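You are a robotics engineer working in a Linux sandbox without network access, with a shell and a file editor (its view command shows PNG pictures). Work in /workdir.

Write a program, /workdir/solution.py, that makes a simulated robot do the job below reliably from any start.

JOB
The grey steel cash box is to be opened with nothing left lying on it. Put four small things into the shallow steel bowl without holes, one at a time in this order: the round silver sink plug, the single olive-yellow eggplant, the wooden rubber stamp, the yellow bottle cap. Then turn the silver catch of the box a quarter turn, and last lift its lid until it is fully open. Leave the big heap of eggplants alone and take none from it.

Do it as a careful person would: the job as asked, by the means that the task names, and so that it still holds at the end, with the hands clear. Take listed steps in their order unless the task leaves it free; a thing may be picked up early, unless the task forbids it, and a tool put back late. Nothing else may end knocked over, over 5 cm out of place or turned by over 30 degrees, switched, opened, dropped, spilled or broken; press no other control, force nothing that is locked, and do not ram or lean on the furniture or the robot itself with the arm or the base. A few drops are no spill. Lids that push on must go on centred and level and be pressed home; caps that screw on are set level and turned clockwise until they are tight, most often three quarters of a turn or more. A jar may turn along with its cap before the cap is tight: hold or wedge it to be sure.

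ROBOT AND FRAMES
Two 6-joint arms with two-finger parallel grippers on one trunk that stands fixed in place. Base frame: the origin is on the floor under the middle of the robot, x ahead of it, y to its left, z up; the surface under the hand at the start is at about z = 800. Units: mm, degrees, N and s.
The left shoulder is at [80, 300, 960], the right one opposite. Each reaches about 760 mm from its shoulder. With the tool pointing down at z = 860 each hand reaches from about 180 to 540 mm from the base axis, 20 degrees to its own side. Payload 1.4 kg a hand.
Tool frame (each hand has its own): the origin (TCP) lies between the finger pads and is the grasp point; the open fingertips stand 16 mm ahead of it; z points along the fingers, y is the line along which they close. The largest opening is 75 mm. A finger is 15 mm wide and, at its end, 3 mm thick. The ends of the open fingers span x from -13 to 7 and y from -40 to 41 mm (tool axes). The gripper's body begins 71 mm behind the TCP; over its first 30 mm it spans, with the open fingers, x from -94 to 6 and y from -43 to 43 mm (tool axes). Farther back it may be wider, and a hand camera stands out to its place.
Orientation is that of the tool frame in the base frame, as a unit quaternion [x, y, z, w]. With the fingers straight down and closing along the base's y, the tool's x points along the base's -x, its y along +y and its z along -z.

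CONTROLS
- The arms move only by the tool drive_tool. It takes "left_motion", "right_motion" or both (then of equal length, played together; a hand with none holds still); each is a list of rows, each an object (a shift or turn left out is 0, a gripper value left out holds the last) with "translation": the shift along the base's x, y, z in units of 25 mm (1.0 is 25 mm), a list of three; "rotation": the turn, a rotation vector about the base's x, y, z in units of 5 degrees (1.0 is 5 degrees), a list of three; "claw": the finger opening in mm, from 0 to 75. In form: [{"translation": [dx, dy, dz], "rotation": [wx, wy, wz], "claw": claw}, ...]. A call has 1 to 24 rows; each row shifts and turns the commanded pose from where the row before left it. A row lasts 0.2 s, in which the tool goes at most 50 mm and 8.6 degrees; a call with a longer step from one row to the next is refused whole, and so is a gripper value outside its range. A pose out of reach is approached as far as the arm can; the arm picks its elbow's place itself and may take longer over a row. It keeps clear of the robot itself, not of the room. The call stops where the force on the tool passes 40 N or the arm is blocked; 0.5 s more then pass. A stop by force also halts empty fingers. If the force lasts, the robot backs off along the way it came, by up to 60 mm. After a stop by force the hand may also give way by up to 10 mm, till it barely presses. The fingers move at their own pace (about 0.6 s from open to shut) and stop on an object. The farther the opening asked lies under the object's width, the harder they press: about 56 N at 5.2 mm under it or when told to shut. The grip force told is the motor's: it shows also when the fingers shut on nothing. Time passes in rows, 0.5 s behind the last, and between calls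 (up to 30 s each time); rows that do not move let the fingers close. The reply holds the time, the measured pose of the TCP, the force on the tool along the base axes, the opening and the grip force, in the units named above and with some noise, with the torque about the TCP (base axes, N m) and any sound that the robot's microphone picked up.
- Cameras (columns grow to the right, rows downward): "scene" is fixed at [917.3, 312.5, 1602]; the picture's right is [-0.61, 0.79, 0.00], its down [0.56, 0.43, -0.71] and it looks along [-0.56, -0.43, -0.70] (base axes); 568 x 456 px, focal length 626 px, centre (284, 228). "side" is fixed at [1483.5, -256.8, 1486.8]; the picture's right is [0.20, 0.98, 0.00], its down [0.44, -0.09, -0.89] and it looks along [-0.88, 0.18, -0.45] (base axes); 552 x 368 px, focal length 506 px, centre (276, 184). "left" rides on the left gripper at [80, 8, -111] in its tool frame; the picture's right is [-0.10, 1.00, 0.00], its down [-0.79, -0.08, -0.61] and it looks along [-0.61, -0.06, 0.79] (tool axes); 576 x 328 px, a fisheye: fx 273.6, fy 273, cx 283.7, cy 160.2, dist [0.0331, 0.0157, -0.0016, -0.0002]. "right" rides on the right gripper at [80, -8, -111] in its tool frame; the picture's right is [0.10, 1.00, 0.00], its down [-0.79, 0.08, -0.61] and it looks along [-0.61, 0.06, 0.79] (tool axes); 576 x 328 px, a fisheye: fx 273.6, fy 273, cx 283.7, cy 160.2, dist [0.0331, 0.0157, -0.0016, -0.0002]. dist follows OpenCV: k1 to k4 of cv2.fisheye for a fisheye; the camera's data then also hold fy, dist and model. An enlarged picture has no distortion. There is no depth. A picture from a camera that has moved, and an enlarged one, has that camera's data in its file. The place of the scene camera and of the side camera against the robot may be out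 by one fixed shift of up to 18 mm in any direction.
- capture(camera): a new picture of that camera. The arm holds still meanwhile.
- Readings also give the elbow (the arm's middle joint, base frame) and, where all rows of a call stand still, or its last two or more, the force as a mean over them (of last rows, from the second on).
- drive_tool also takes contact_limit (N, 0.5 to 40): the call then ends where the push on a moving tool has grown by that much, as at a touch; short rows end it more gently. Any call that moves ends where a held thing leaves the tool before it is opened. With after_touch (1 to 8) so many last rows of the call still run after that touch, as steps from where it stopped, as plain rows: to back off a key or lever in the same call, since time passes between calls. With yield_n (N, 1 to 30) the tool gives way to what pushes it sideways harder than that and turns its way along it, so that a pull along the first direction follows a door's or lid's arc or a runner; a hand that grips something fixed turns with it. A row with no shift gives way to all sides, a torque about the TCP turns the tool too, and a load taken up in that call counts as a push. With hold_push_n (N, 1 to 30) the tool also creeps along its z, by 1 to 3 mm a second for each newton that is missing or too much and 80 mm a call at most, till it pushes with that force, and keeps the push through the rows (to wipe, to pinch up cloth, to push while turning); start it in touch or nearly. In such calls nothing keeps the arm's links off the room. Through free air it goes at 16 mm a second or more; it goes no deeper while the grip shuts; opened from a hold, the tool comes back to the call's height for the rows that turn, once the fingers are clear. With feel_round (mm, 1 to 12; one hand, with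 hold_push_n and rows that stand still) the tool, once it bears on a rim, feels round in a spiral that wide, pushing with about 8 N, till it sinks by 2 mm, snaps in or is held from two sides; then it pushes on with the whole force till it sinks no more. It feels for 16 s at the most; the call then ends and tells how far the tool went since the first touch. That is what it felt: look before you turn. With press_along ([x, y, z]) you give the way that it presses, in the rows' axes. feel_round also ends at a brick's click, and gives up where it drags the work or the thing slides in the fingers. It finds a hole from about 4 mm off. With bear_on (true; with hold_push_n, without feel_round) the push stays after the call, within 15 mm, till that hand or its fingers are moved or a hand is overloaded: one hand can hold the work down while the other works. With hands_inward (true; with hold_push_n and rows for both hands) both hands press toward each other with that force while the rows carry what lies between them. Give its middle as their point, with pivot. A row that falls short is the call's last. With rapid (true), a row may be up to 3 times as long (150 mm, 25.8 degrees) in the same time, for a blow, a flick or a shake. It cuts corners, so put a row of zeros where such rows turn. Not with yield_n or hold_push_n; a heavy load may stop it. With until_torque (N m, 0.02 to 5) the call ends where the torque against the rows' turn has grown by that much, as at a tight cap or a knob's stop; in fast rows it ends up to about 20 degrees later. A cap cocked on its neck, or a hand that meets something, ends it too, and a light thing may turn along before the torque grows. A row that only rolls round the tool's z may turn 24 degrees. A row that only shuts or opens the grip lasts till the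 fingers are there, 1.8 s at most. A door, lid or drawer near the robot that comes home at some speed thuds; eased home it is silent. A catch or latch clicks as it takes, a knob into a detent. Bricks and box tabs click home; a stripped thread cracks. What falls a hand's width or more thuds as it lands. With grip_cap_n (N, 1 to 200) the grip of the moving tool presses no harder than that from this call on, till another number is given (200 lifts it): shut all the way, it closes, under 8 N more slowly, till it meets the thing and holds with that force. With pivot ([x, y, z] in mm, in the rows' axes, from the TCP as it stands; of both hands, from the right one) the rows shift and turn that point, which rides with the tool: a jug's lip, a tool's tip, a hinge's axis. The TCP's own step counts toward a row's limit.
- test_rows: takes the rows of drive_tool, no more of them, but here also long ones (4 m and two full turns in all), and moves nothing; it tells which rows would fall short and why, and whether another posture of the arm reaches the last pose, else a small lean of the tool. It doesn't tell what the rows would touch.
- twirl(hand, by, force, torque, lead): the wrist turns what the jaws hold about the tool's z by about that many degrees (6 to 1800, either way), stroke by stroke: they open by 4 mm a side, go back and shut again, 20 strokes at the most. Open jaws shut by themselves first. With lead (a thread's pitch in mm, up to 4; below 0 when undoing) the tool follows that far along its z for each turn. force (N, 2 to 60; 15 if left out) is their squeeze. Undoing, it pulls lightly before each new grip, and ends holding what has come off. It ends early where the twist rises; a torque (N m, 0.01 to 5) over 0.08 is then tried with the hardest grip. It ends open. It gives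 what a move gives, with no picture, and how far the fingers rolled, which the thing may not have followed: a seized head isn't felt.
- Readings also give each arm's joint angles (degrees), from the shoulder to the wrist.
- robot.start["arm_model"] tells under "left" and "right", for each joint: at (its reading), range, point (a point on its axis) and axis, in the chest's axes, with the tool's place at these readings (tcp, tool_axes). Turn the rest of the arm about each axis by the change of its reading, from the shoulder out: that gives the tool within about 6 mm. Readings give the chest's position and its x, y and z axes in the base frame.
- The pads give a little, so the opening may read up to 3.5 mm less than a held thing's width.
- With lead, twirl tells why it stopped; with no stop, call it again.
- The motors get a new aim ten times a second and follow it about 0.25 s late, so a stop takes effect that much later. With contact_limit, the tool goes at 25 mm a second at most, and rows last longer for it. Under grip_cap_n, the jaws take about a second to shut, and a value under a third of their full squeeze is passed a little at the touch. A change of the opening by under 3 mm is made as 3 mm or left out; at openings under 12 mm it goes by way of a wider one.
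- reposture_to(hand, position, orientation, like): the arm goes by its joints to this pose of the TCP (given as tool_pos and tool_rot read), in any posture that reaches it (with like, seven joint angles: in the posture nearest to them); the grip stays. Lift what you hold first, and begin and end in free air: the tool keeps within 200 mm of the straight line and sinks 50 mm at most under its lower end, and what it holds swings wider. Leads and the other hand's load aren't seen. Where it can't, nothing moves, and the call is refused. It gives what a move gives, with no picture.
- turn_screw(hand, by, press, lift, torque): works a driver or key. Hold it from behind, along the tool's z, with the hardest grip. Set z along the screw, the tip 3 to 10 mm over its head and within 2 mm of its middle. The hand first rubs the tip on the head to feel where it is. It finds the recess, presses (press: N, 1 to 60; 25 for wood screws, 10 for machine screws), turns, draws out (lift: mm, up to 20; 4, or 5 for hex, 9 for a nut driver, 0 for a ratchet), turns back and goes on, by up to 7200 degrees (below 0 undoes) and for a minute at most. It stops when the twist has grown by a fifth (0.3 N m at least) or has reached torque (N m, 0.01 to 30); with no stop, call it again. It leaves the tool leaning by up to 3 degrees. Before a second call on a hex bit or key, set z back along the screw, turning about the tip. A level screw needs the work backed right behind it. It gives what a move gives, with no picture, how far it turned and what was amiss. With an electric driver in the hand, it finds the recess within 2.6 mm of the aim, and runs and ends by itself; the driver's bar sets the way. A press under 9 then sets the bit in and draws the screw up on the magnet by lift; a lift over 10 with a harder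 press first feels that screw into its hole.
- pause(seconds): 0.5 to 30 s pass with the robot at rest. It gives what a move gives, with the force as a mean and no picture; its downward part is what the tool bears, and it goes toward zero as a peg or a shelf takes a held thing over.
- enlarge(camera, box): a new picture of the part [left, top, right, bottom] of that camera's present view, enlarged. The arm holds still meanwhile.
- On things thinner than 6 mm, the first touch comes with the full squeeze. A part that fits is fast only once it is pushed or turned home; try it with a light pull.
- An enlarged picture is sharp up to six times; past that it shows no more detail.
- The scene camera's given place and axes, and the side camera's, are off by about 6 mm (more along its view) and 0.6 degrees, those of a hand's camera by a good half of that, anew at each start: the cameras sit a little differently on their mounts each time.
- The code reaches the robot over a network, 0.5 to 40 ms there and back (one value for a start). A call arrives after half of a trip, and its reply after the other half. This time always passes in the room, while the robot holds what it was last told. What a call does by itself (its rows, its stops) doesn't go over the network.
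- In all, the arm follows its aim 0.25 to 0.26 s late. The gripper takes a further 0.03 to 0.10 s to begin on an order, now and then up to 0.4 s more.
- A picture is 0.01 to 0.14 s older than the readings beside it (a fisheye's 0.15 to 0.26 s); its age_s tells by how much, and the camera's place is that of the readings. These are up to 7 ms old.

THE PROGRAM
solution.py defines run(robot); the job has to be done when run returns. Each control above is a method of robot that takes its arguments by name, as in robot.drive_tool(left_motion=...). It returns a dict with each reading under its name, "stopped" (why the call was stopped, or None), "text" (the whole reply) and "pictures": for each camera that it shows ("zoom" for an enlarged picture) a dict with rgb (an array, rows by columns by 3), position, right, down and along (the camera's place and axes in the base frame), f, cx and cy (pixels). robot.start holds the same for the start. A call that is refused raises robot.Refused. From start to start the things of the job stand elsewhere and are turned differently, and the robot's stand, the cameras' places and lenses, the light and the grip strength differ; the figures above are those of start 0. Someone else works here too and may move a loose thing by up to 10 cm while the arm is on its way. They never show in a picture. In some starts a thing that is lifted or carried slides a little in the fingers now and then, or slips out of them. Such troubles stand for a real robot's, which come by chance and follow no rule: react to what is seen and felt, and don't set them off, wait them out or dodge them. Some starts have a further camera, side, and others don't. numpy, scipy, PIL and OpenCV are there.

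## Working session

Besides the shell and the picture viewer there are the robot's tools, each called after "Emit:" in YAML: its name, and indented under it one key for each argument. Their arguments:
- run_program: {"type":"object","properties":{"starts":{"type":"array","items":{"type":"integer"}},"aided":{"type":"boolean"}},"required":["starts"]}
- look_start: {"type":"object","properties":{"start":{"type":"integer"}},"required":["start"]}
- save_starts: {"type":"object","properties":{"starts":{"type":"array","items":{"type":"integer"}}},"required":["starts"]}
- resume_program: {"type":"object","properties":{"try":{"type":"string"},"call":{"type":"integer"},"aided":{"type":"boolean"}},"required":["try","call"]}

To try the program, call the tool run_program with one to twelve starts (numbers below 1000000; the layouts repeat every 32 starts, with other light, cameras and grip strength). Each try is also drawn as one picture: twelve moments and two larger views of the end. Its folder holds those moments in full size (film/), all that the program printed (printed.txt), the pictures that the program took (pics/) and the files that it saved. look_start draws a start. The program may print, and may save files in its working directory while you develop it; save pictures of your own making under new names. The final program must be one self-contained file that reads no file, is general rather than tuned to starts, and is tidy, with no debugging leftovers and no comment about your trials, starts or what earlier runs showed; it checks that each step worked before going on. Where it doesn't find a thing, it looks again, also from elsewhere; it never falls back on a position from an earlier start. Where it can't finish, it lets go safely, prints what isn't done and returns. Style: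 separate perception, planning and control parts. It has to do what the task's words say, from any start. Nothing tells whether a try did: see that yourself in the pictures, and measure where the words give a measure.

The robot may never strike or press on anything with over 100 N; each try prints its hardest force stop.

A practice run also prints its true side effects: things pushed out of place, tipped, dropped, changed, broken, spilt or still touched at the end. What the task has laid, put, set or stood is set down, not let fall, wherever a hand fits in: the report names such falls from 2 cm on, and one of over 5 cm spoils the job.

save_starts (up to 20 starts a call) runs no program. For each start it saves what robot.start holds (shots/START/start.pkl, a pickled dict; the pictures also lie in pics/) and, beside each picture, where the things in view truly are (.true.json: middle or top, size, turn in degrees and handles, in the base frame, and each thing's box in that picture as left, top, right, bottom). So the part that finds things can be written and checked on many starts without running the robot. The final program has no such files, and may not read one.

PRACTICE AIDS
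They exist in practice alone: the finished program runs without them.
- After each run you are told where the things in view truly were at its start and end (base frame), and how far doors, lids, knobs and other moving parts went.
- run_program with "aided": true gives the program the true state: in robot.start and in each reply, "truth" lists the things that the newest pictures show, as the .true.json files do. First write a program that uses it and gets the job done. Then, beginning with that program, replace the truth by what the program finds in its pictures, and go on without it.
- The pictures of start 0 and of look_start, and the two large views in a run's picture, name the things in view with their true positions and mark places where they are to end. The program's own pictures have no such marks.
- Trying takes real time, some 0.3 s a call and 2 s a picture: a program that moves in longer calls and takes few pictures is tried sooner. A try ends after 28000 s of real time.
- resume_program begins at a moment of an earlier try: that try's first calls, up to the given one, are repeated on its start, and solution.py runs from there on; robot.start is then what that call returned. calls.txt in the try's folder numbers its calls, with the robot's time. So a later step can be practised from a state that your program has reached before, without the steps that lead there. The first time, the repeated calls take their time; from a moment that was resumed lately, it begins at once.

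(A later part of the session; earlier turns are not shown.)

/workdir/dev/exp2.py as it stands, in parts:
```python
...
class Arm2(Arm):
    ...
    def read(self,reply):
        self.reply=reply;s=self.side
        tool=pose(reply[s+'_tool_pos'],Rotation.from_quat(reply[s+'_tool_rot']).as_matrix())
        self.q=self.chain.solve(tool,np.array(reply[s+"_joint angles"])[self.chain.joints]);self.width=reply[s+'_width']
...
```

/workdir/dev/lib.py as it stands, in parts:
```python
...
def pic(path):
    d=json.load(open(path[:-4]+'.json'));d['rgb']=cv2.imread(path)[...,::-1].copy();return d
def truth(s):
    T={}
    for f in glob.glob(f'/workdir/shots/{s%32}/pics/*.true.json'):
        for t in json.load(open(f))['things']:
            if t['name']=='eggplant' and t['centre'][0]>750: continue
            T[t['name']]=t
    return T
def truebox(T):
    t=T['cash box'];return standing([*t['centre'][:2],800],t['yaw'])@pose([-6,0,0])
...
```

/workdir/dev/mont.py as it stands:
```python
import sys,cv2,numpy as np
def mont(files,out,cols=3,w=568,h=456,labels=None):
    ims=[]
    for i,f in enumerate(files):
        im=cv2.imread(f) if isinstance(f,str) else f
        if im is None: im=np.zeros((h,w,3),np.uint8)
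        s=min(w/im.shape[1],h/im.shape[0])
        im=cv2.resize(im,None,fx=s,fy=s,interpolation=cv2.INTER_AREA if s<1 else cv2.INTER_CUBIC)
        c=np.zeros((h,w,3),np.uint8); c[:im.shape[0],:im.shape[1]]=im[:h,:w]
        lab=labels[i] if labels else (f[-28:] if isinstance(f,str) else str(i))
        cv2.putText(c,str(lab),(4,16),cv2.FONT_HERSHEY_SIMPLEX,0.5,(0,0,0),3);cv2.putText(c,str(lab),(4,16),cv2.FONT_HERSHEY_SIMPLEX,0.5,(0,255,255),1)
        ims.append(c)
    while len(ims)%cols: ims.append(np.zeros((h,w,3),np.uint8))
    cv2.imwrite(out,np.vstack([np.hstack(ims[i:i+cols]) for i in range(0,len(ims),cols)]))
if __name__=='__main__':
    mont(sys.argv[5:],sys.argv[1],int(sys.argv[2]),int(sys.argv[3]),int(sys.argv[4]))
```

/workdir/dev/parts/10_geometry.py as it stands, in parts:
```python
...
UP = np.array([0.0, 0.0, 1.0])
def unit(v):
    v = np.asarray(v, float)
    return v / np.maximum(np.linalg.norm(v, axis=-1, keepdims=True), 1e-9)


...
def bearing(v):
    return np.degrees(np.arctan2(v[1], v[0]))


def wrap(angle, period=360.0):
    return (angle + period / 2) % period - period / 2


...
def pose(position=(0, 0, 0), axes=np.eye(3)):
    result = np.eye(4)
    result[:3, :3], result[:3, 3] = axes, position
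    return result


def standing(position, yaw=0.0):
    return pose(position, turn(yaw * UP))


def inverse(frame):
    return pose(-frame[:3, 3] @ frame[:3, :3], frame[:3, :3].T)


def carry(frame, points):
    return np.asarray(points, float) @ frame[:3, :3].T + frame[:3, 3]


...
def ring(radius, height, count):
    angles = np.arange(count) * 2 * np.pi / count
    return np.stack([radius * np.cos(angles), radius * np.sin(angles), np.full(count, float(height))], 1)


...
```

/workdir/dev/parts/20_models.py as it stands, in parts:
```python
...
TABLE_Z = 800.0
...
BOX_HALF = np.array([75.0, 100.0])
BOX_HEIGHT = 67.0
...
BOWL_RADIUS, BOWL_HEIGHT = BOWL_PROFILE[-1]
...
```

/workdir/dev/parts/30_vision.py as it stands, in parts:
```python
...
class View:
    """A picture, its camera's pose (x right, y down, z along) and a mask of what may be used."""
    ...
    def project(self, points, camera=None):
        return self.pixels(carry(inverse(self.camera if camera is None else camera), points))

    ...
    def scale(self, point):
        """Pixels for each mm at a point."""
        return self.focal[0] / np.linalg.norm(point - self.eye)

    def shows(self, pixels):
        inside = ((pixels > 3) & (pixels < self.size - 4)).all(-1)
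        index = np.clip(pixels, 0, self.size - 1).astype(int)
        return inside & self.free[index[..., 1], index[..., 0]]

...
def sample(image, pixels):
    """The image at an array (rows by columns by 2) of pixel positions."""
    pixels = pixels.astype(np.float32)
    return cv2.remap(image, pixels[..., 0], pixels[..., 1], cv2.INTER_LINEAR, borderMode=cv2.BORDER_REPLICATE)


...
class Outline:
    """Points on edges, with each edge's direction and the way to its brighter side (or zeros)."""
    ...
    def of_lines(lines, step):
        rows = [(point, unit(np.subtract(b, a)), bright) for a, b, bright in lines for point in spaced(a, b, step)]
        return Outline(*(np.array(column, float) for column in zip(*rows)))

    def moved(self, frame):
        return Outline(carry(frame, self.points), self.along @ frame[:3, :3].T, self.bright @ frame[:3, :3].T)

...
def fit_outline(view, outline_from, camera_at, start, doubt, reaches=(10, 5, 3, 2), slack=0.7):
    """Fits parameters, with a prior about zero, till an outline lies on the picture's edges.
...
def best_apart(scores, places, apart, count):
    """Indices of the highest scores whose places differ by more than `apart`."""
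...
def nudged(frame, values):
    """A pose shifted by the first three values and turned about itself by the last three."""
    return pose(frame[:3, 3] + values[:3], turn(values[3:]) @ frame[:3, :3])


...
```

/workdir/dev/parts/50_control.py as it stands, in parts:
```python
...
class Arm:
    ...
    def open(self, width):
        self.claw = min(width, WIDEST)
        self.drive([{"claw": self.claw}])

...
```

View /workdir/v/a.png

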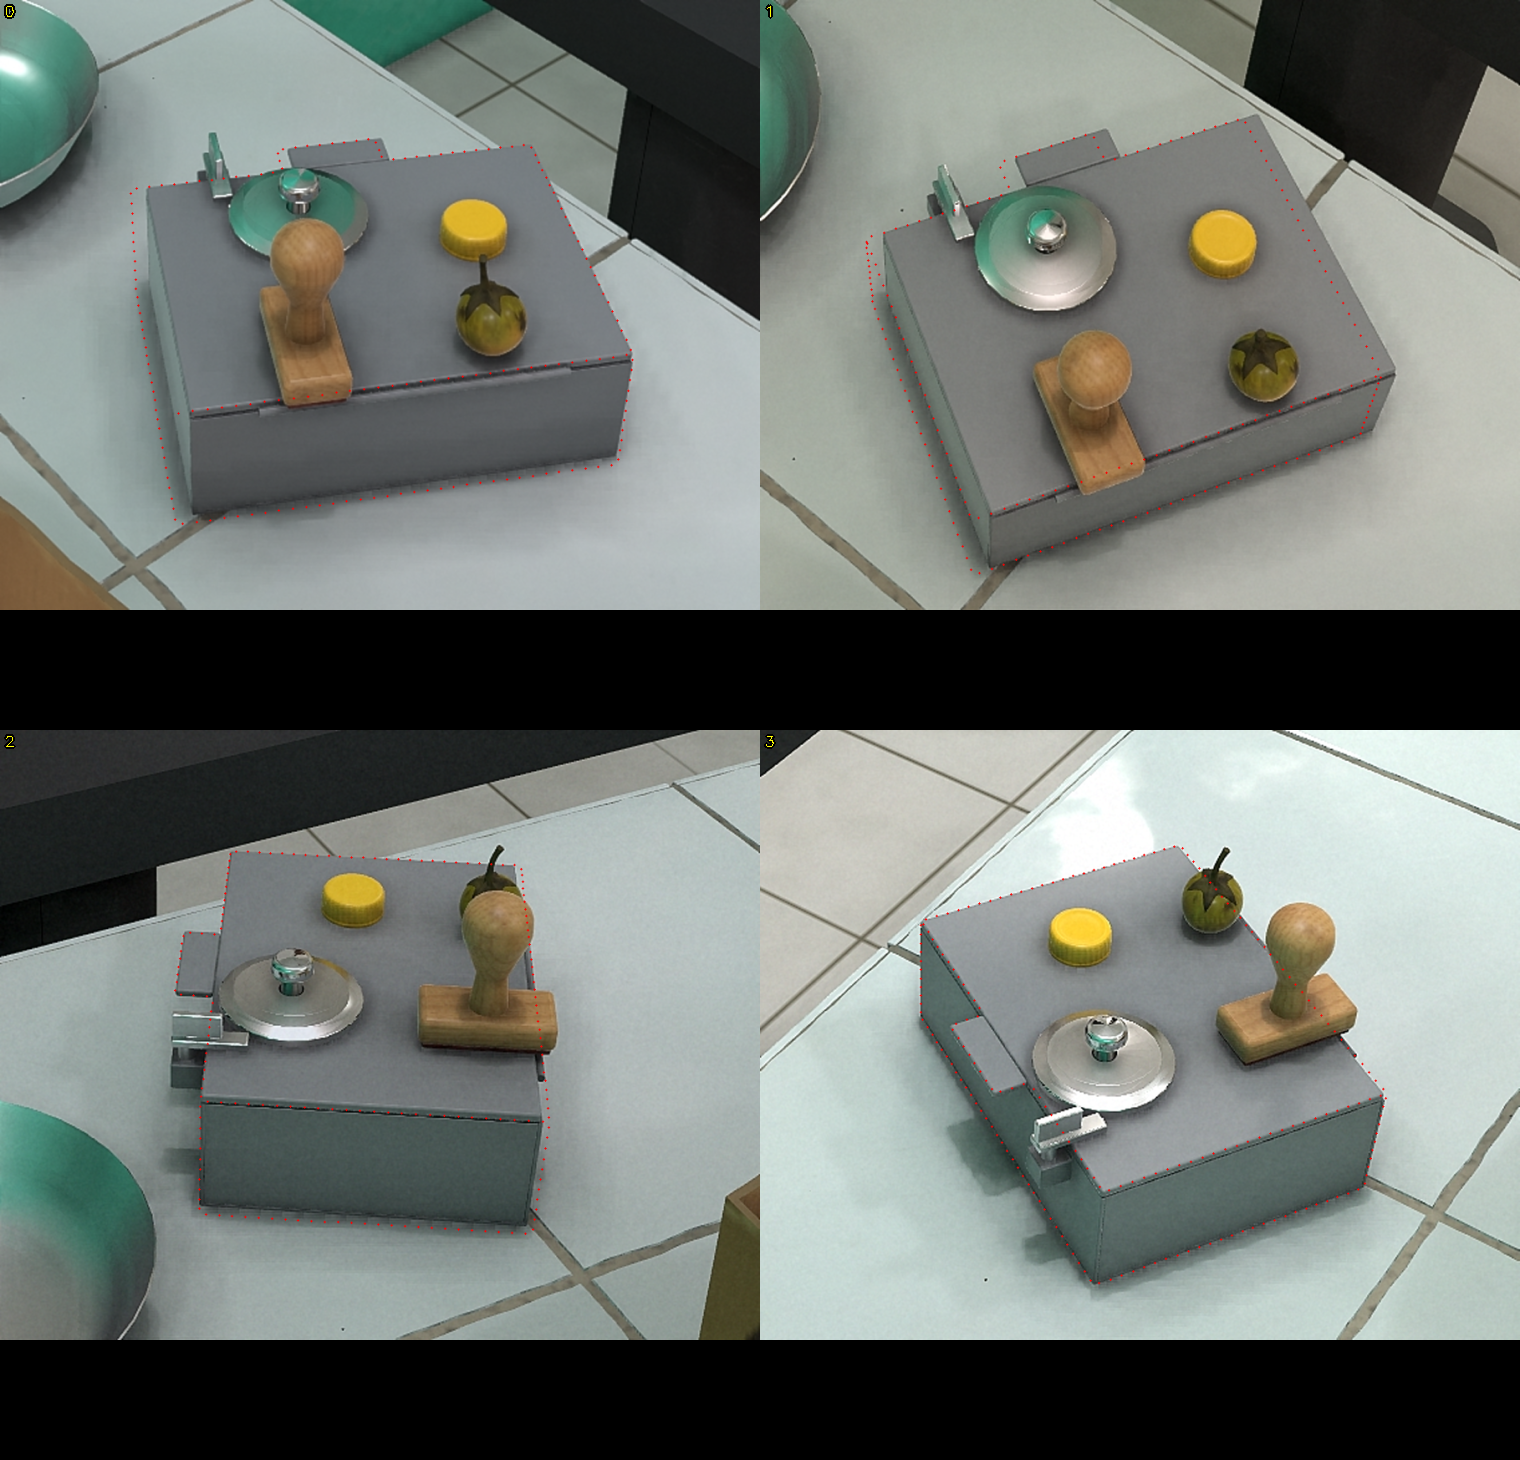

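```bash
cd /workdir; cat > dev/parts/35_finding.py <<'E'


# ======================================================================================
# Perception, part 2: finding the box, the bowl and the small things.
# ======================================================================================

WORK_LOW, WORK_HIGH = np.array([200.0, -480.0]), np.array([760.0, 380.0])


def edge_tensor(image, blur):
    """For each pixel (cos 2a, sin 2a) of its edge's normal, at full length on any clear edge."""
    light = cv2.GaussianBlur(np.log(image + 20), (0, 0), blur)
    across, down = (cv2.Sobel(light, -1, *order) * blur / 8 for order in ((1, 0), (0, 1)))
    tensor = np.dstack([(across ** 2 - down ** 2).mean(2), 2 * (across * down).mean(2)])
    return tensor / (np.linalg.norm(tensor, axis=2, keepdims=True) + 0.012 ** 2)


def sweep(view, outline, low, high, step, yaws, count):
    """The best places (x, y, yaw) between two corners for a level outline, by the picture's edges."""
    half = int(np.linalg.norm(outline.points[:, :2], axis=1).max() / step) + 2
    xs, ys = (np.arange(a - half * step, b + half * step, step) for a, b in zip(low, high))
    grid = np.dstack([*np.meshgrid(xs, ys), np.full((len(ys), len(xs)), outline.points[0, 2])])
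    pixels = view.project(grid)
    tensor = edge_tensor(sample(view.smooth, pixels), 1.2) * view.shows(pixels)[..., None]
    scores, inner = [], np.s_[half:-half, half:-half]
    for yaw in yaws:
        turned = outline.moved(standing((0, 0, 0), yaw))
        columns, rows = np.round(turned.points[:, :2] / step).astype(int).T + half
        doubled = 2 * np.arctan2(turned.along[:, 0], -turned.along[:, 1])
        kernel = np.zeros((2, 2 * half + 1, 2 * half + 1), np.float32)
        kernel[:, rows, columns] = np.cos(doubled), np.sin(doubled)
        scores.append(sum(cv2.filter2D(tensor[..., k], -1, kernel[k]) for k in (0, 1))[inner])
    scores = np.array(scores)
    places = np.c_[grid[inner][..., :2].reshape(-1, 2), np.asarray(yaws)[scores.argmax(0).ravel()]]
    return places[best_apart(scores.max(0).ravel(), places[:, :2], 4 * step, count)]


def circle(radius, height, step):
    points = ring(radius, height, int(2 * np.pi * radius / step))
    return Outline(points, np.cross(UP, unit(points * [1, 1, 0])), np.zeros_like(points))


def reaches_for(view, point, first):
    """Search widths in pixels, from `first` mm down to the width of an edge."""
    return np.round(np.geomspace(max(first * view.scale(point), 2.5), 2, 4))


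def fit_standing(view, outline_from, frame, doubt, first):
    """Fits a thing that stands level: its shift and its turn about the vertical. Gives (pose, fit)."""
    def frame_at(values):
        return nudged(frame, np.r_[values[:3], 0, 0, values[3]])

    fit = fit_outline(view, outline_from, lambda values: inverse(frame_at(values)) @ view.camera,
                      np.zeros(4), np.diag(np.square(doubt)), reaches_for(view, frame[:3, 3], first), slack=0.9)
    return frame_at(fit.values), fit


def best_fit(found):
    return max(found, key=lambda entry: entry[1].hits)


def find_box(view, low, high):
    """The shut box between two corners of the table, with the picture's best guess at its front."""
    corners = np.array([(1, -1, 1), (1, 1, 1), (-1, 1, 1), (-1, -1, 1)]) * np.r_[BOX_HALF, TABLE_Z + BOX_HEIGHT]
    lid = Outline.of_lines([(a, b, np.zeros(3)) for a, b in zip(corners, np.roll(corners, 1, 0))], 3)
    frames = [standing((x, y, TABLE_Z), yaw + back) for x, y, yaw in sweep(view, lid, low, high, 3.0, np.arange(0, 180, 3), 8)
              for back in (0, 180)]
    return best_fit(fit_standing(view, box_outline, frame, (10, 10, 10, 5), 6) for frame in frames)


def find_bowl(view, low, high, height_doubt=8.0):
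    rim = circle(BOWL_RADIUS, BOWL_HEIGHT, 5)
    places = sweep(view, circle(BOWL_RADIUS, TABLE_Z + BOWL_HEIGHT, 3), low, high, 3.0, [0], 6)
    return best_fit(fit_standing(view, lambda eye: rim, pose((x, y, TABLE_Z)), (10, 10, height_doubt, 0.01), 6)
                    for x, y, _ in places)
E
cat > dev/tb.py <<'E'
exec(open('/workdir/dev/lib.py').read())
for cam in ('scene','side'):
  for s in range(32):
    T=truth(s);B=truebox(T);v=View(pic(glob.glob(f'shots/{s}/pics/*_{cam}.png')[0]));t=time.time()
    b,f=find_box(v,WORK_LOW,WORK_HIGH);t1=time.time()-t;w,g=find_bowl(v,WORK_LOW,WORK_HIGH)
    e=b[:3,3]-B[:3,3];ew=w[:3,3]-[*T['scale bowl']['centre'][:2],800];dy=wrap(bearing(b[:3,0])+120)
    if cam=='scene' or np.abs(ew-e).max()>15 or abs(dy)>3:print(cam,s,e,round(dy,1),f'{f.hits:.0f}/{f.count}','bowl',ew-e,f'{g.hits:.0f}/{g.count}',round(t1,1))
E
python3 dev/tb.py
```

```text
scene 0 [-179.4 -189.1   21.4] 120.0 82/201 bowl [180.4 183.9 -13.2] 116/121 0.7
scene 1 [-201.9 -166.8    4.7] -60.5 72/201 bowl [199.9 158.7  14.5] 109/121 0.7
scene 2 [-246.4 -124.4   -1.5] -150.5 81/201 bowl [234.2 122.3  17.5] 115/121 0.7
scene 3 [ 9.9 -9.7 -1.5] -179.6 104/177 bowl [-2.5 -3.3  4.6] 100/121 0.7
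scene 4 [-6.2 -2.8 -1.7] -0.0 151/176 bowl [0.3 0.7 5.3] 115/121 0.7
scene 5 [-6.1  8.3 -2.2] -0.4 173/201 bowl [ 1.1 -5.   6.5] 111/121 0.6
scene 6 [-5.2 -4.6  9.1] -0.0 138/176 bowl [0.7 0.  4.9] 114/121 0.6
scene 7 [-12.8  -1.3  15.4] 0.3 131/168 bowl [ 3.6 -0.9  2.2] 109/121 0.6
scene 8 [-2.6 -0.5 11.7] 0.1 142/177 bowl [ 0.5 -1.6  0.9] 101/121 0.6
scene 9 [-44.  -99.4  12.4] -58.8 64/201 bowl [ 26.4  97.9 -21.9] 108/121 0.6
scene 10 [-10.8  -6.3  12.4] -0.1 172/201 bowl [ 0.4 -1.   2. ] 114/121 0.6
scene 11 [ 7.3 -0.9  0.9] 0.1 136/201 bowl [-0.7 -3.3  0.4] 114/121 0.6
scene 12 [8.2 4.3 1.5] 0.6 123/176 bowl [ 1.7 -2.2 -0.6] 113/121 0.6
scene 13 [-193.9 -269.2    6.8] 119.8 73/201 bowl [201.3 268.2   8.1] 112/121 0.7
scene 14 [ 0.6  2.  16.4] -0.1 138/168 bowl [-1.1 -1.  -2.4] 108/121 0.6
scene 15 [10.3  5.2 12.8] 0.6 143/176 bowl [ 3.4 -2.9 -2.2] 101/121 0.6
scene 16 [-2.5 -1.5 20.1] 179.9 151/201 bowl [-1.3 -0.2 -5.6] 95/121 0.6
scene 17 [-230.3 -306.8   -3.9] -60.0 73/201 bowl [231.  305.7  12.2] 109/121 0.6
scene 18 [-208.2 -297.9   -8.1] 119.9 69/201 bowl [218.8 290.2  24.4] 110/121 0.6
scene 19 [11.9 11.2 19.4] 0.6 135/201 bowl [-0.7 -2.7 -5.5] 109/121 0.6
scene 20 [ 1.6  3.2 -3. ] 0.4 144/201 bowl [ 2.5 -0.7  1.4] 109/121 0.6
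scene 21 [11.8 -8.8  4.5] -0.0 168/201 bowl [ 3.5 -6.2  9.1] 108/121 0.6
scene 22 [-10.5   5.1   2.2] 0.5 184/201 bowl [ 4.2 -7.4  8.5] 113/121 0.6
scene 23 [ 3.5  8.1 29.9] -0.4 153/201 bowl [-1.2 -4.2 -0. ] 105/121 0.6
scene 24 [6.2 9.  4.7] 0.2 94/168 bowl [-1.9 -8.5  4.3] 109/121 0.6
scene 25 [-11.5   5.   20.6] 0.1 162/201 bowl [-11.4  13.8 -21.9] 73/121 0.6
scene 26 [-5.9 -2.2  2.6] -175.0 73/201 bowl [-2.2 -6.9 11.8] 113/121 0.6
scene 27 [-2.  15.9  1.6] 3.9 70/168 bowl [ 2.5 -8.5  7. ] 105/121 0.6
scene 28 [ 216.1 -338.     1.9] 120.2 71/201 bowl [-209.4  332.3    9. ] 92/121 0.6
scene 29 [-12.9  -8.1  11.8] -0.1 182/201 bowl [ 2.2 -5.6  6.5] 109/121 0.6
scene 30 [-228.8 -225.    -6.3] -150.3 81/201 bowl [227.4 218.5  13. ] 112/121 0.6
scene 31 [ 222.8 -337.6   -0.3] 120.4 73/201 bowl [-223.1  332.9   10.5] 97/121 0.6
side 3 [-218.9 -442.    -1.8] -147.9 62/160 bowl [214.6 443.8   8.6] 113/121 0.6
side 8 [ 304.3 -391.5   -2.1] 115.2 89/176 bowl [-328.7  398.     7.4] 100/121 0.7
side 14 [-274.9 -417.7    1.1] 119.5 75/176 bowl [247.7 419.3   0.6] 107/121 0.6
side 15 [ 318.1 -325.4    3. ] 119.7 88/201 bowl [-366.2  253.3   -4.2] 71/121 0.6
side 16 [ 302.8 -226.9   -8.5] 118.5 65/169 bowl [-312.7  235.3   16.2] 100/121 0.6
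side 17 [ 36.4 153.7   5.2] 30.0 71/201 bowl [ -40.9 -151.7    0.4] 110/121 0.6
side 18 [-191.1  171.8    2.5] 121.9 81/201 bowl [ 195.4 -174.7    4.9] 109/121 0.6
side 19 [-171.5 -288.9    1.4] 120.7 71/201 bowl [152.9 270.7   5.9] 98/121 0.7
side 20 [-178.4  189.6    1.3] 26.9 77/201 bowl [ 181.8 -191.2    8. ] 111/121 0.6
side 22 [-254.   169.8    1.5] 118.7 70/201 bowl [ 250.2 -169.     7.9] 112/121 0.6
side 24 [-254.    20.8    3. ] 120.1 57/201 bowl [248.5 -18.5   6.7] 103/121 0.7
side 26 [ 89.9 -61.    1.2] -9.3 54/168 bowl [-96.   55.2  13.3] 108/121 0.6
side 27 [-32.8  11.7  -1.1] 0.8 107/168 bowl [20.7 -5.8 10.2] 113/121 0.6
side 28 [-210.5 -276.6   -3.5] 32.8 78/201 bowl [207.1 274.2  20.5] 99/121 0.6
side 31 [ 270.8 -309.9   -2.6] 119.8 86/183 bowl [-271.2  296.6    8.3] 115/121 0.6
```

```bash
cd /workdir; cat > /tmp/d.py <<'E'
exec(open('/workdir/dev/lib.py').read())
ims=[]
for s in (0,1,2,13,17,26):
    T=truth(s);B=truebox(T);v=View(pic(glob.glob(f'shots/{s}/pics/*_scene.png')[0]))
    corners = np.array([(1, -1, 1), (1, 1, 1), (-1, 1, 1), (-1, -1, 1)]) * np.r_[BOX_HALF, TABLE_Z + BOX_HEIGHT]
    lid = Outline.of_lines([(a, b, np.zeros(3)) for a, b in zip(corners, np.roll(corners, 1, 0))], 3)
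    P=sweep(v,lid,WORK_LOW,WORK_HIGH,3.,np.arange(0,180,3),300);k=np.argmax(np.linalg.norm(P[:,:2]-B[:2,3],axis=1)<30);print(s,k,P[k],B[:2,3],P[:3])
    xs,ys=np.arange(200,760,3.),np.arange(-480,380,3.);g=np.dstack([*np.meshgrid(xs,ys),np.full((len(ys),len(xs)),867.)]);im=sample(v.smooth,v.project(g));t=edge_tensor(im,1.2)
    ims+=[im[...,::-1].astype(np.uint8),np.repeat((np.linalg.norm(t,axis=2)*255).astype(np.uint8)[...,None],3,2)]
mont(ims,'v/a.png',6,260,400)
E
python3 /tmp/d.py
```

```text
0 17 [440.  72.  60.] [440.   79.2] [[ 239. -126.    3.]
 [ 239. -252.  177.]
 [ 239. -111.  177.]]
1 10 [476.   6.  60.] [490.   29.2] [[ 284. -135.  177.]
 [ 284. -243.    3.]
 [ 284. -150.    0.]]
2 8 [476.  72.  60.] [490.   79.2] [[269. -78. 177.]
 [737. -66.   3.]
 [269. -63.   3.]]
13 15 [440.  66.  60.] [440.   79.2] [[ 713.  -93.  177.]
 [ 242. -150.    0.]
 [ 242. -198.    0.]]
17 8 [491.  24.  60.] [490.   29.2] [[ 560. -375.    3.]
 [ 260. -270.  177.]
 [ 263.  -57.    3.]]
26 6 [434.  78.  63.] [440.   79.2] [[ 509. -387.   90.]
 [ 230.  -12.    3.]
 [ 698. -282.  177.]]
```

View /workdir/v/a.png

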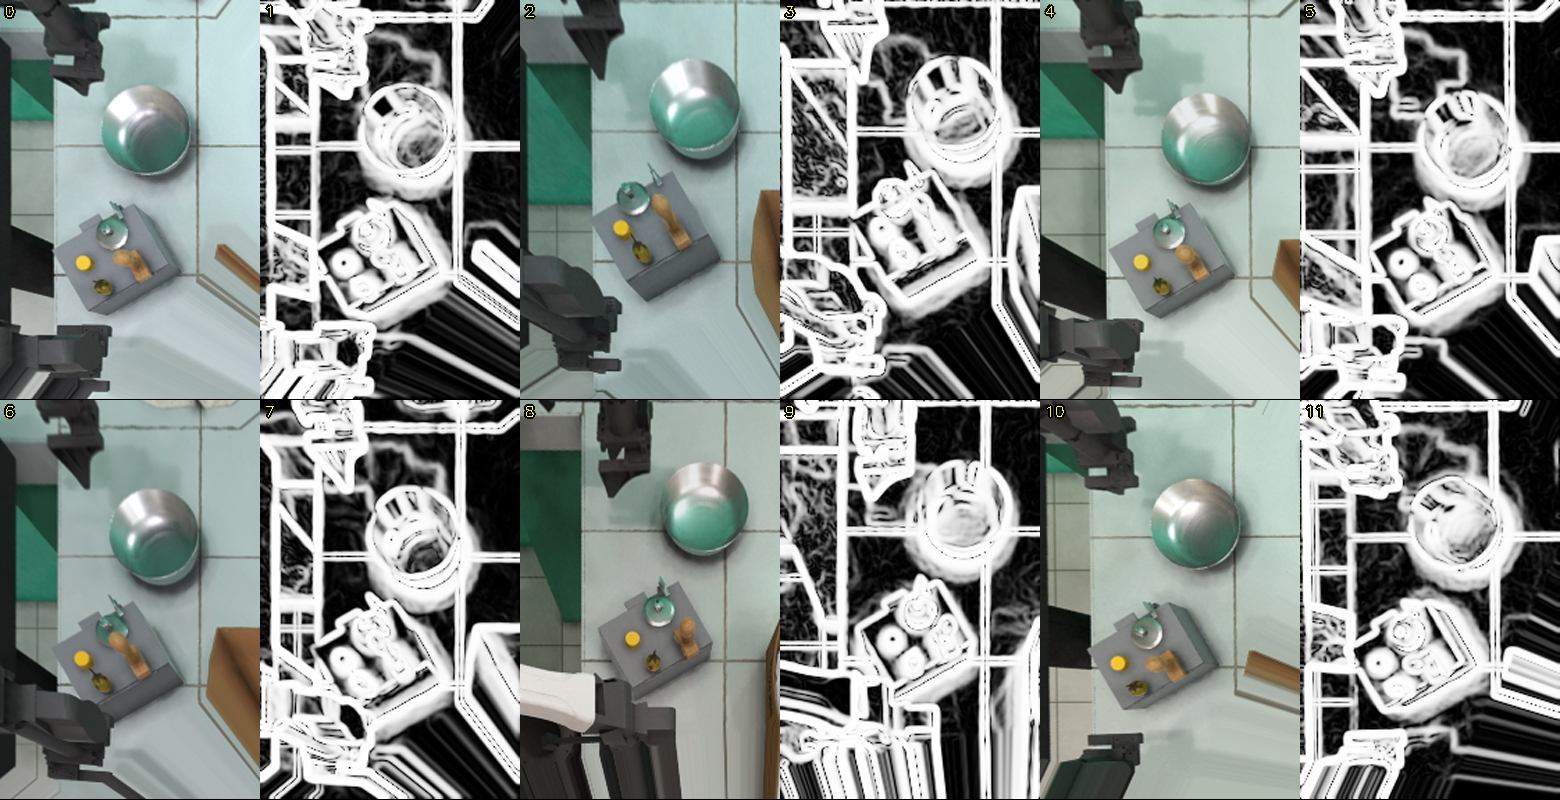

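```bash
cd /workdir; python3 - <<'E'
p='dev/parts/35_finding.py';s=open(p).read()
s=s.replace("""    return tensor / (np.linalg.norm(tensor, axis=2, keepdims=True) + 0.012 ** 2)""","""    crest = cv2.dilate(np.linalg.norm(tensor, axis=2), np.ones((3, 3)))
    return tensor / (crest[..., None] + 0.012 ** 2)""")
s=s.replace("edge_tensor(sample(view.smooth, pixels), 1.2)","edge_tensor(sample(view.smooth, pixels), 0.9)")
s=s.replace("places[:, :2], 4 * step, count)","places[:, :2], 0.15 * half * step, count)")
s=s.replace("np.arange(0, 180, 3), 8)","np.arange(0, 180, 2.5), 24)").replace("(10, 10, 10, 5), 6) for frame in frames)","(10, 10, 10, 5), 9) for frame in frames)")
open(p,'w').write(s)
E
python3 /tmp/d.py | grep '^[0-9]' | cut -c1-50; python3 dev/tb.py | grep scene
```

```text
0 19 [437.  72.  60.] [440.   79.2] [[ 239. -120. 
1 39 [479.   3.  60.] [490.   29.2] [[ 746. -294. 
2 10 [473.  72.  60.] [490.   79.2] [[ 242.  -45. 
13 27 [434.  69.  60.] [440.   79.2] [[ 734.  -63.
17 0 [491.  24.  60.] [490.   29.2] [[ 491.   24. 
26 1 [425.  69.  60.] [440.   79.2] [[ 698. -282. 
scene 0 [ 0.9 -3.8  7.3] 0.0 175/201 bowl [ 0.1 -1.4  1. ] 116/121 1.1
scene 1 [  90.8 -113.2  -20.8] -60.3 78/201 bowl [-92.8 105.4  40.2] 109/121 1.0
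scene 2 [-11.8  -2.2  11.5] -0.2 140/176 bowl [-0.4  0.   4.6] 115/121 1.0
scene 3 [12.8 -4.4 -1.3] 0.5 83/168 bowl [-5.3 -8.7  4.3] 100/121 1.0
scene 4 [-6.2 -2.8 -1.7] -0.0 150/176 bowl [0.3 0.7 5.3] 115/121 1.0
scene 5 [-6.   8.2 -2. ] -0.4 173/201 bowl [ 1.  -4.9  6.3] 111/121 1.0
scene 6 [-5.3 -4.6  9. ] -0.0 138/176 bowl [0.8 0.1 5. ] 114/121 1.0
scene 7 [ -90.  -145.6   -1.5] 119.2 69/201 bowl [ 80.8 143.4  19.2] 109/121 1.0
scene 8 [-2.5 -0.5 11.8] 0.1 142/177 bowl [ 0.5 -1.5  0.8] 101/121 1.0
scene 9 [-18.9  -0.   -7.2] 0.6 103/176 bowl [ 1.2 -1.5 -2.4] 108/121 0.9
scene 10 [-10.8  -6.4  12.4] -0.1 172/201 bowl [ 0.6 -0.6  2.4] 114/121 0.9
scene 11 [ 7.2 -0.9  0.9] 0.1 137/201 bowl [-0.7 -3.2  0.5] 114/121 0.9
scene 12 [8.2 4.3 1.4] 0.5 123/176 bowl [ 1.7 -2.2 -0.6] 113/121 0.9
scene 13 [ 121.3 -374.7   18.2] -59.5 77/201 bowl [-113.9  373.8   -3.3] 112/121 0.9
scene 14 [ 0.5  2.  16.3] -0.1 138/168 bowl [-1.1 -1.  -2.4] 108/121 0.9
scene 15 [10.3  5.2 12.8] 0.6 143/176 bowl [ 3.4 -2.8 -2.1] 102/121 0.9
scene 16 [-2.5 -1.6 20.2] 179.9 151/201 bowl [-1.5  0.2 -6.3] 94/121 0.9
scene 17 [ 0.7 -3.8  1.5] 0.0 171/201 bowl [-0.   2.6  6.8] 109/121 0.9
scene 18 [ 7.9 -7.4 11.5] -0.1 133/176 bowl [ 2.8 -0.2  4.9] 110/121 1.0
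scene 19 [11.7 11.1 19.1] 0.6 135/201 bowl [-0.5 -2.6 -5.2] 109/121 0.9
scene 20 [ 1.5  3.2 -3. ] 0.4 144/201 bowl [ 2.6 -0.7  1.4] 109/121 0.9
scene 21 [11.8 -8.8  4.5] -0.0 168/201 bowl [ 3.5 -6.3  9.2] 108/121 0.9
scene 22 [-10.5   5.1   2.1] 0.5 184/201 bowl [ 4.2 -7.5  8.6] 113/121 0.9
scene 23 [-271.9   55.6  -23.4] -150.4 93/201 bowl [269.9 -44.6  38.4] 88/121 0.9
scene 24 [1.9 2.  4.3] 0.1 132/168 bowl [ 2.4 -1.5  4.7] 109/121 0.9
scene 25 [ 43.8 187.3   4.1] 30.1 85/201 bowl [ -66.7 -168.5   -5.5] 73/121 0.9
scene 26 [-8.6 -7.7  8.2] -0.5 164/201 bowl [ 0.5 -1.4  6.3] 113/121 0.9
scene 27 [ 8.2 22.9  9.3] 0.4 85/168 bowl [ -7.7 -15.5  -0.8] 105/121 0.9
scene 28 [ 218.1 -391.4   -1.8] 120.2 71/177 bowl [-211.4  385.7   12.7] 92/121 0.9
scene 29 [-12.8  -8.1  11.9] -0.1 182/201 bowl [ 2.2 -5.6  6.5] 109/121 0.8
scene 30 [-0.8 -4.7  3.4] -0.0 164/201 bowl [-0.6 -1.9  3.2] 112/121 0.9
scene 31 [-97.  236.9   9.4] 120.4 82/168 bowl [  96.6 -241.6    0.8] 97/121 0.8
```

```bash
cd /workdir; cat > /tmp/e.py <<'E'
exec(open('/workdir/dev/lib.py').read())
np.set_printoptions(precision=2)
for cam in ('scene','side'):
  R=[]
  for s in range(32):
    T=truth(s);B=truebox(T);v=View(pic(glob.glob(f'shots/{s}/pics/*_{cam}.png')[0]))
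    g=np.dstack([*np.meshgrid(np.arange(330,700,6.),np.arange(-450,300,6.)),np.full((125,62),800.)]);u=v.project(g);c=sample(v.smooth,u)[v.shows(u)]
    L=c.mean(1);w=np.median(c[L>np.percentile(L,50)],0)
    g=carry(B,np.dstack([*np.meshgrid(np.arange(-60,61,5.),np.arange(-80,81,5.)),np.full((33,25),67.)]));l=np.median(sample(v.smooth,v.project(g)).reshape(-1,3),0)
    r=l/w;R.append(np.r_[w,r.mean(),r[0]/r.mean(),r[2]/r.mean()])
  R=np.array(R);print(cam,'\n',np.percentile(R,[0,10,50,90,100],axis=0))
E
python3 /tmp/e.py
```

```text
scene 
 [[144.82 152.88 144.28   0.61   1.02   0.93]
 [151.14 163.01 156.47   0.64   1.03   0.95]
 [163.95 173.2  168.9    0.67   1.04   0.98]
 [185.36 202.99 194.65   0.71   1.07   0.99]
 [197.59 213.01 208.08   0.76   1.08   1.  ]]
side 
 [[143.12 139.25 125.08   0.58   1.03   0.82]
 [157.22 169.11 164.59   0.62   1.03   0.92]
 [174.41 183.13 178.4    0.64   1.05   0.97]
 [189.47 202.   197.85   0.68   1.09   0.99]
 [212.51 217.39 216.96   0.74   1.19   1.  ]]
```

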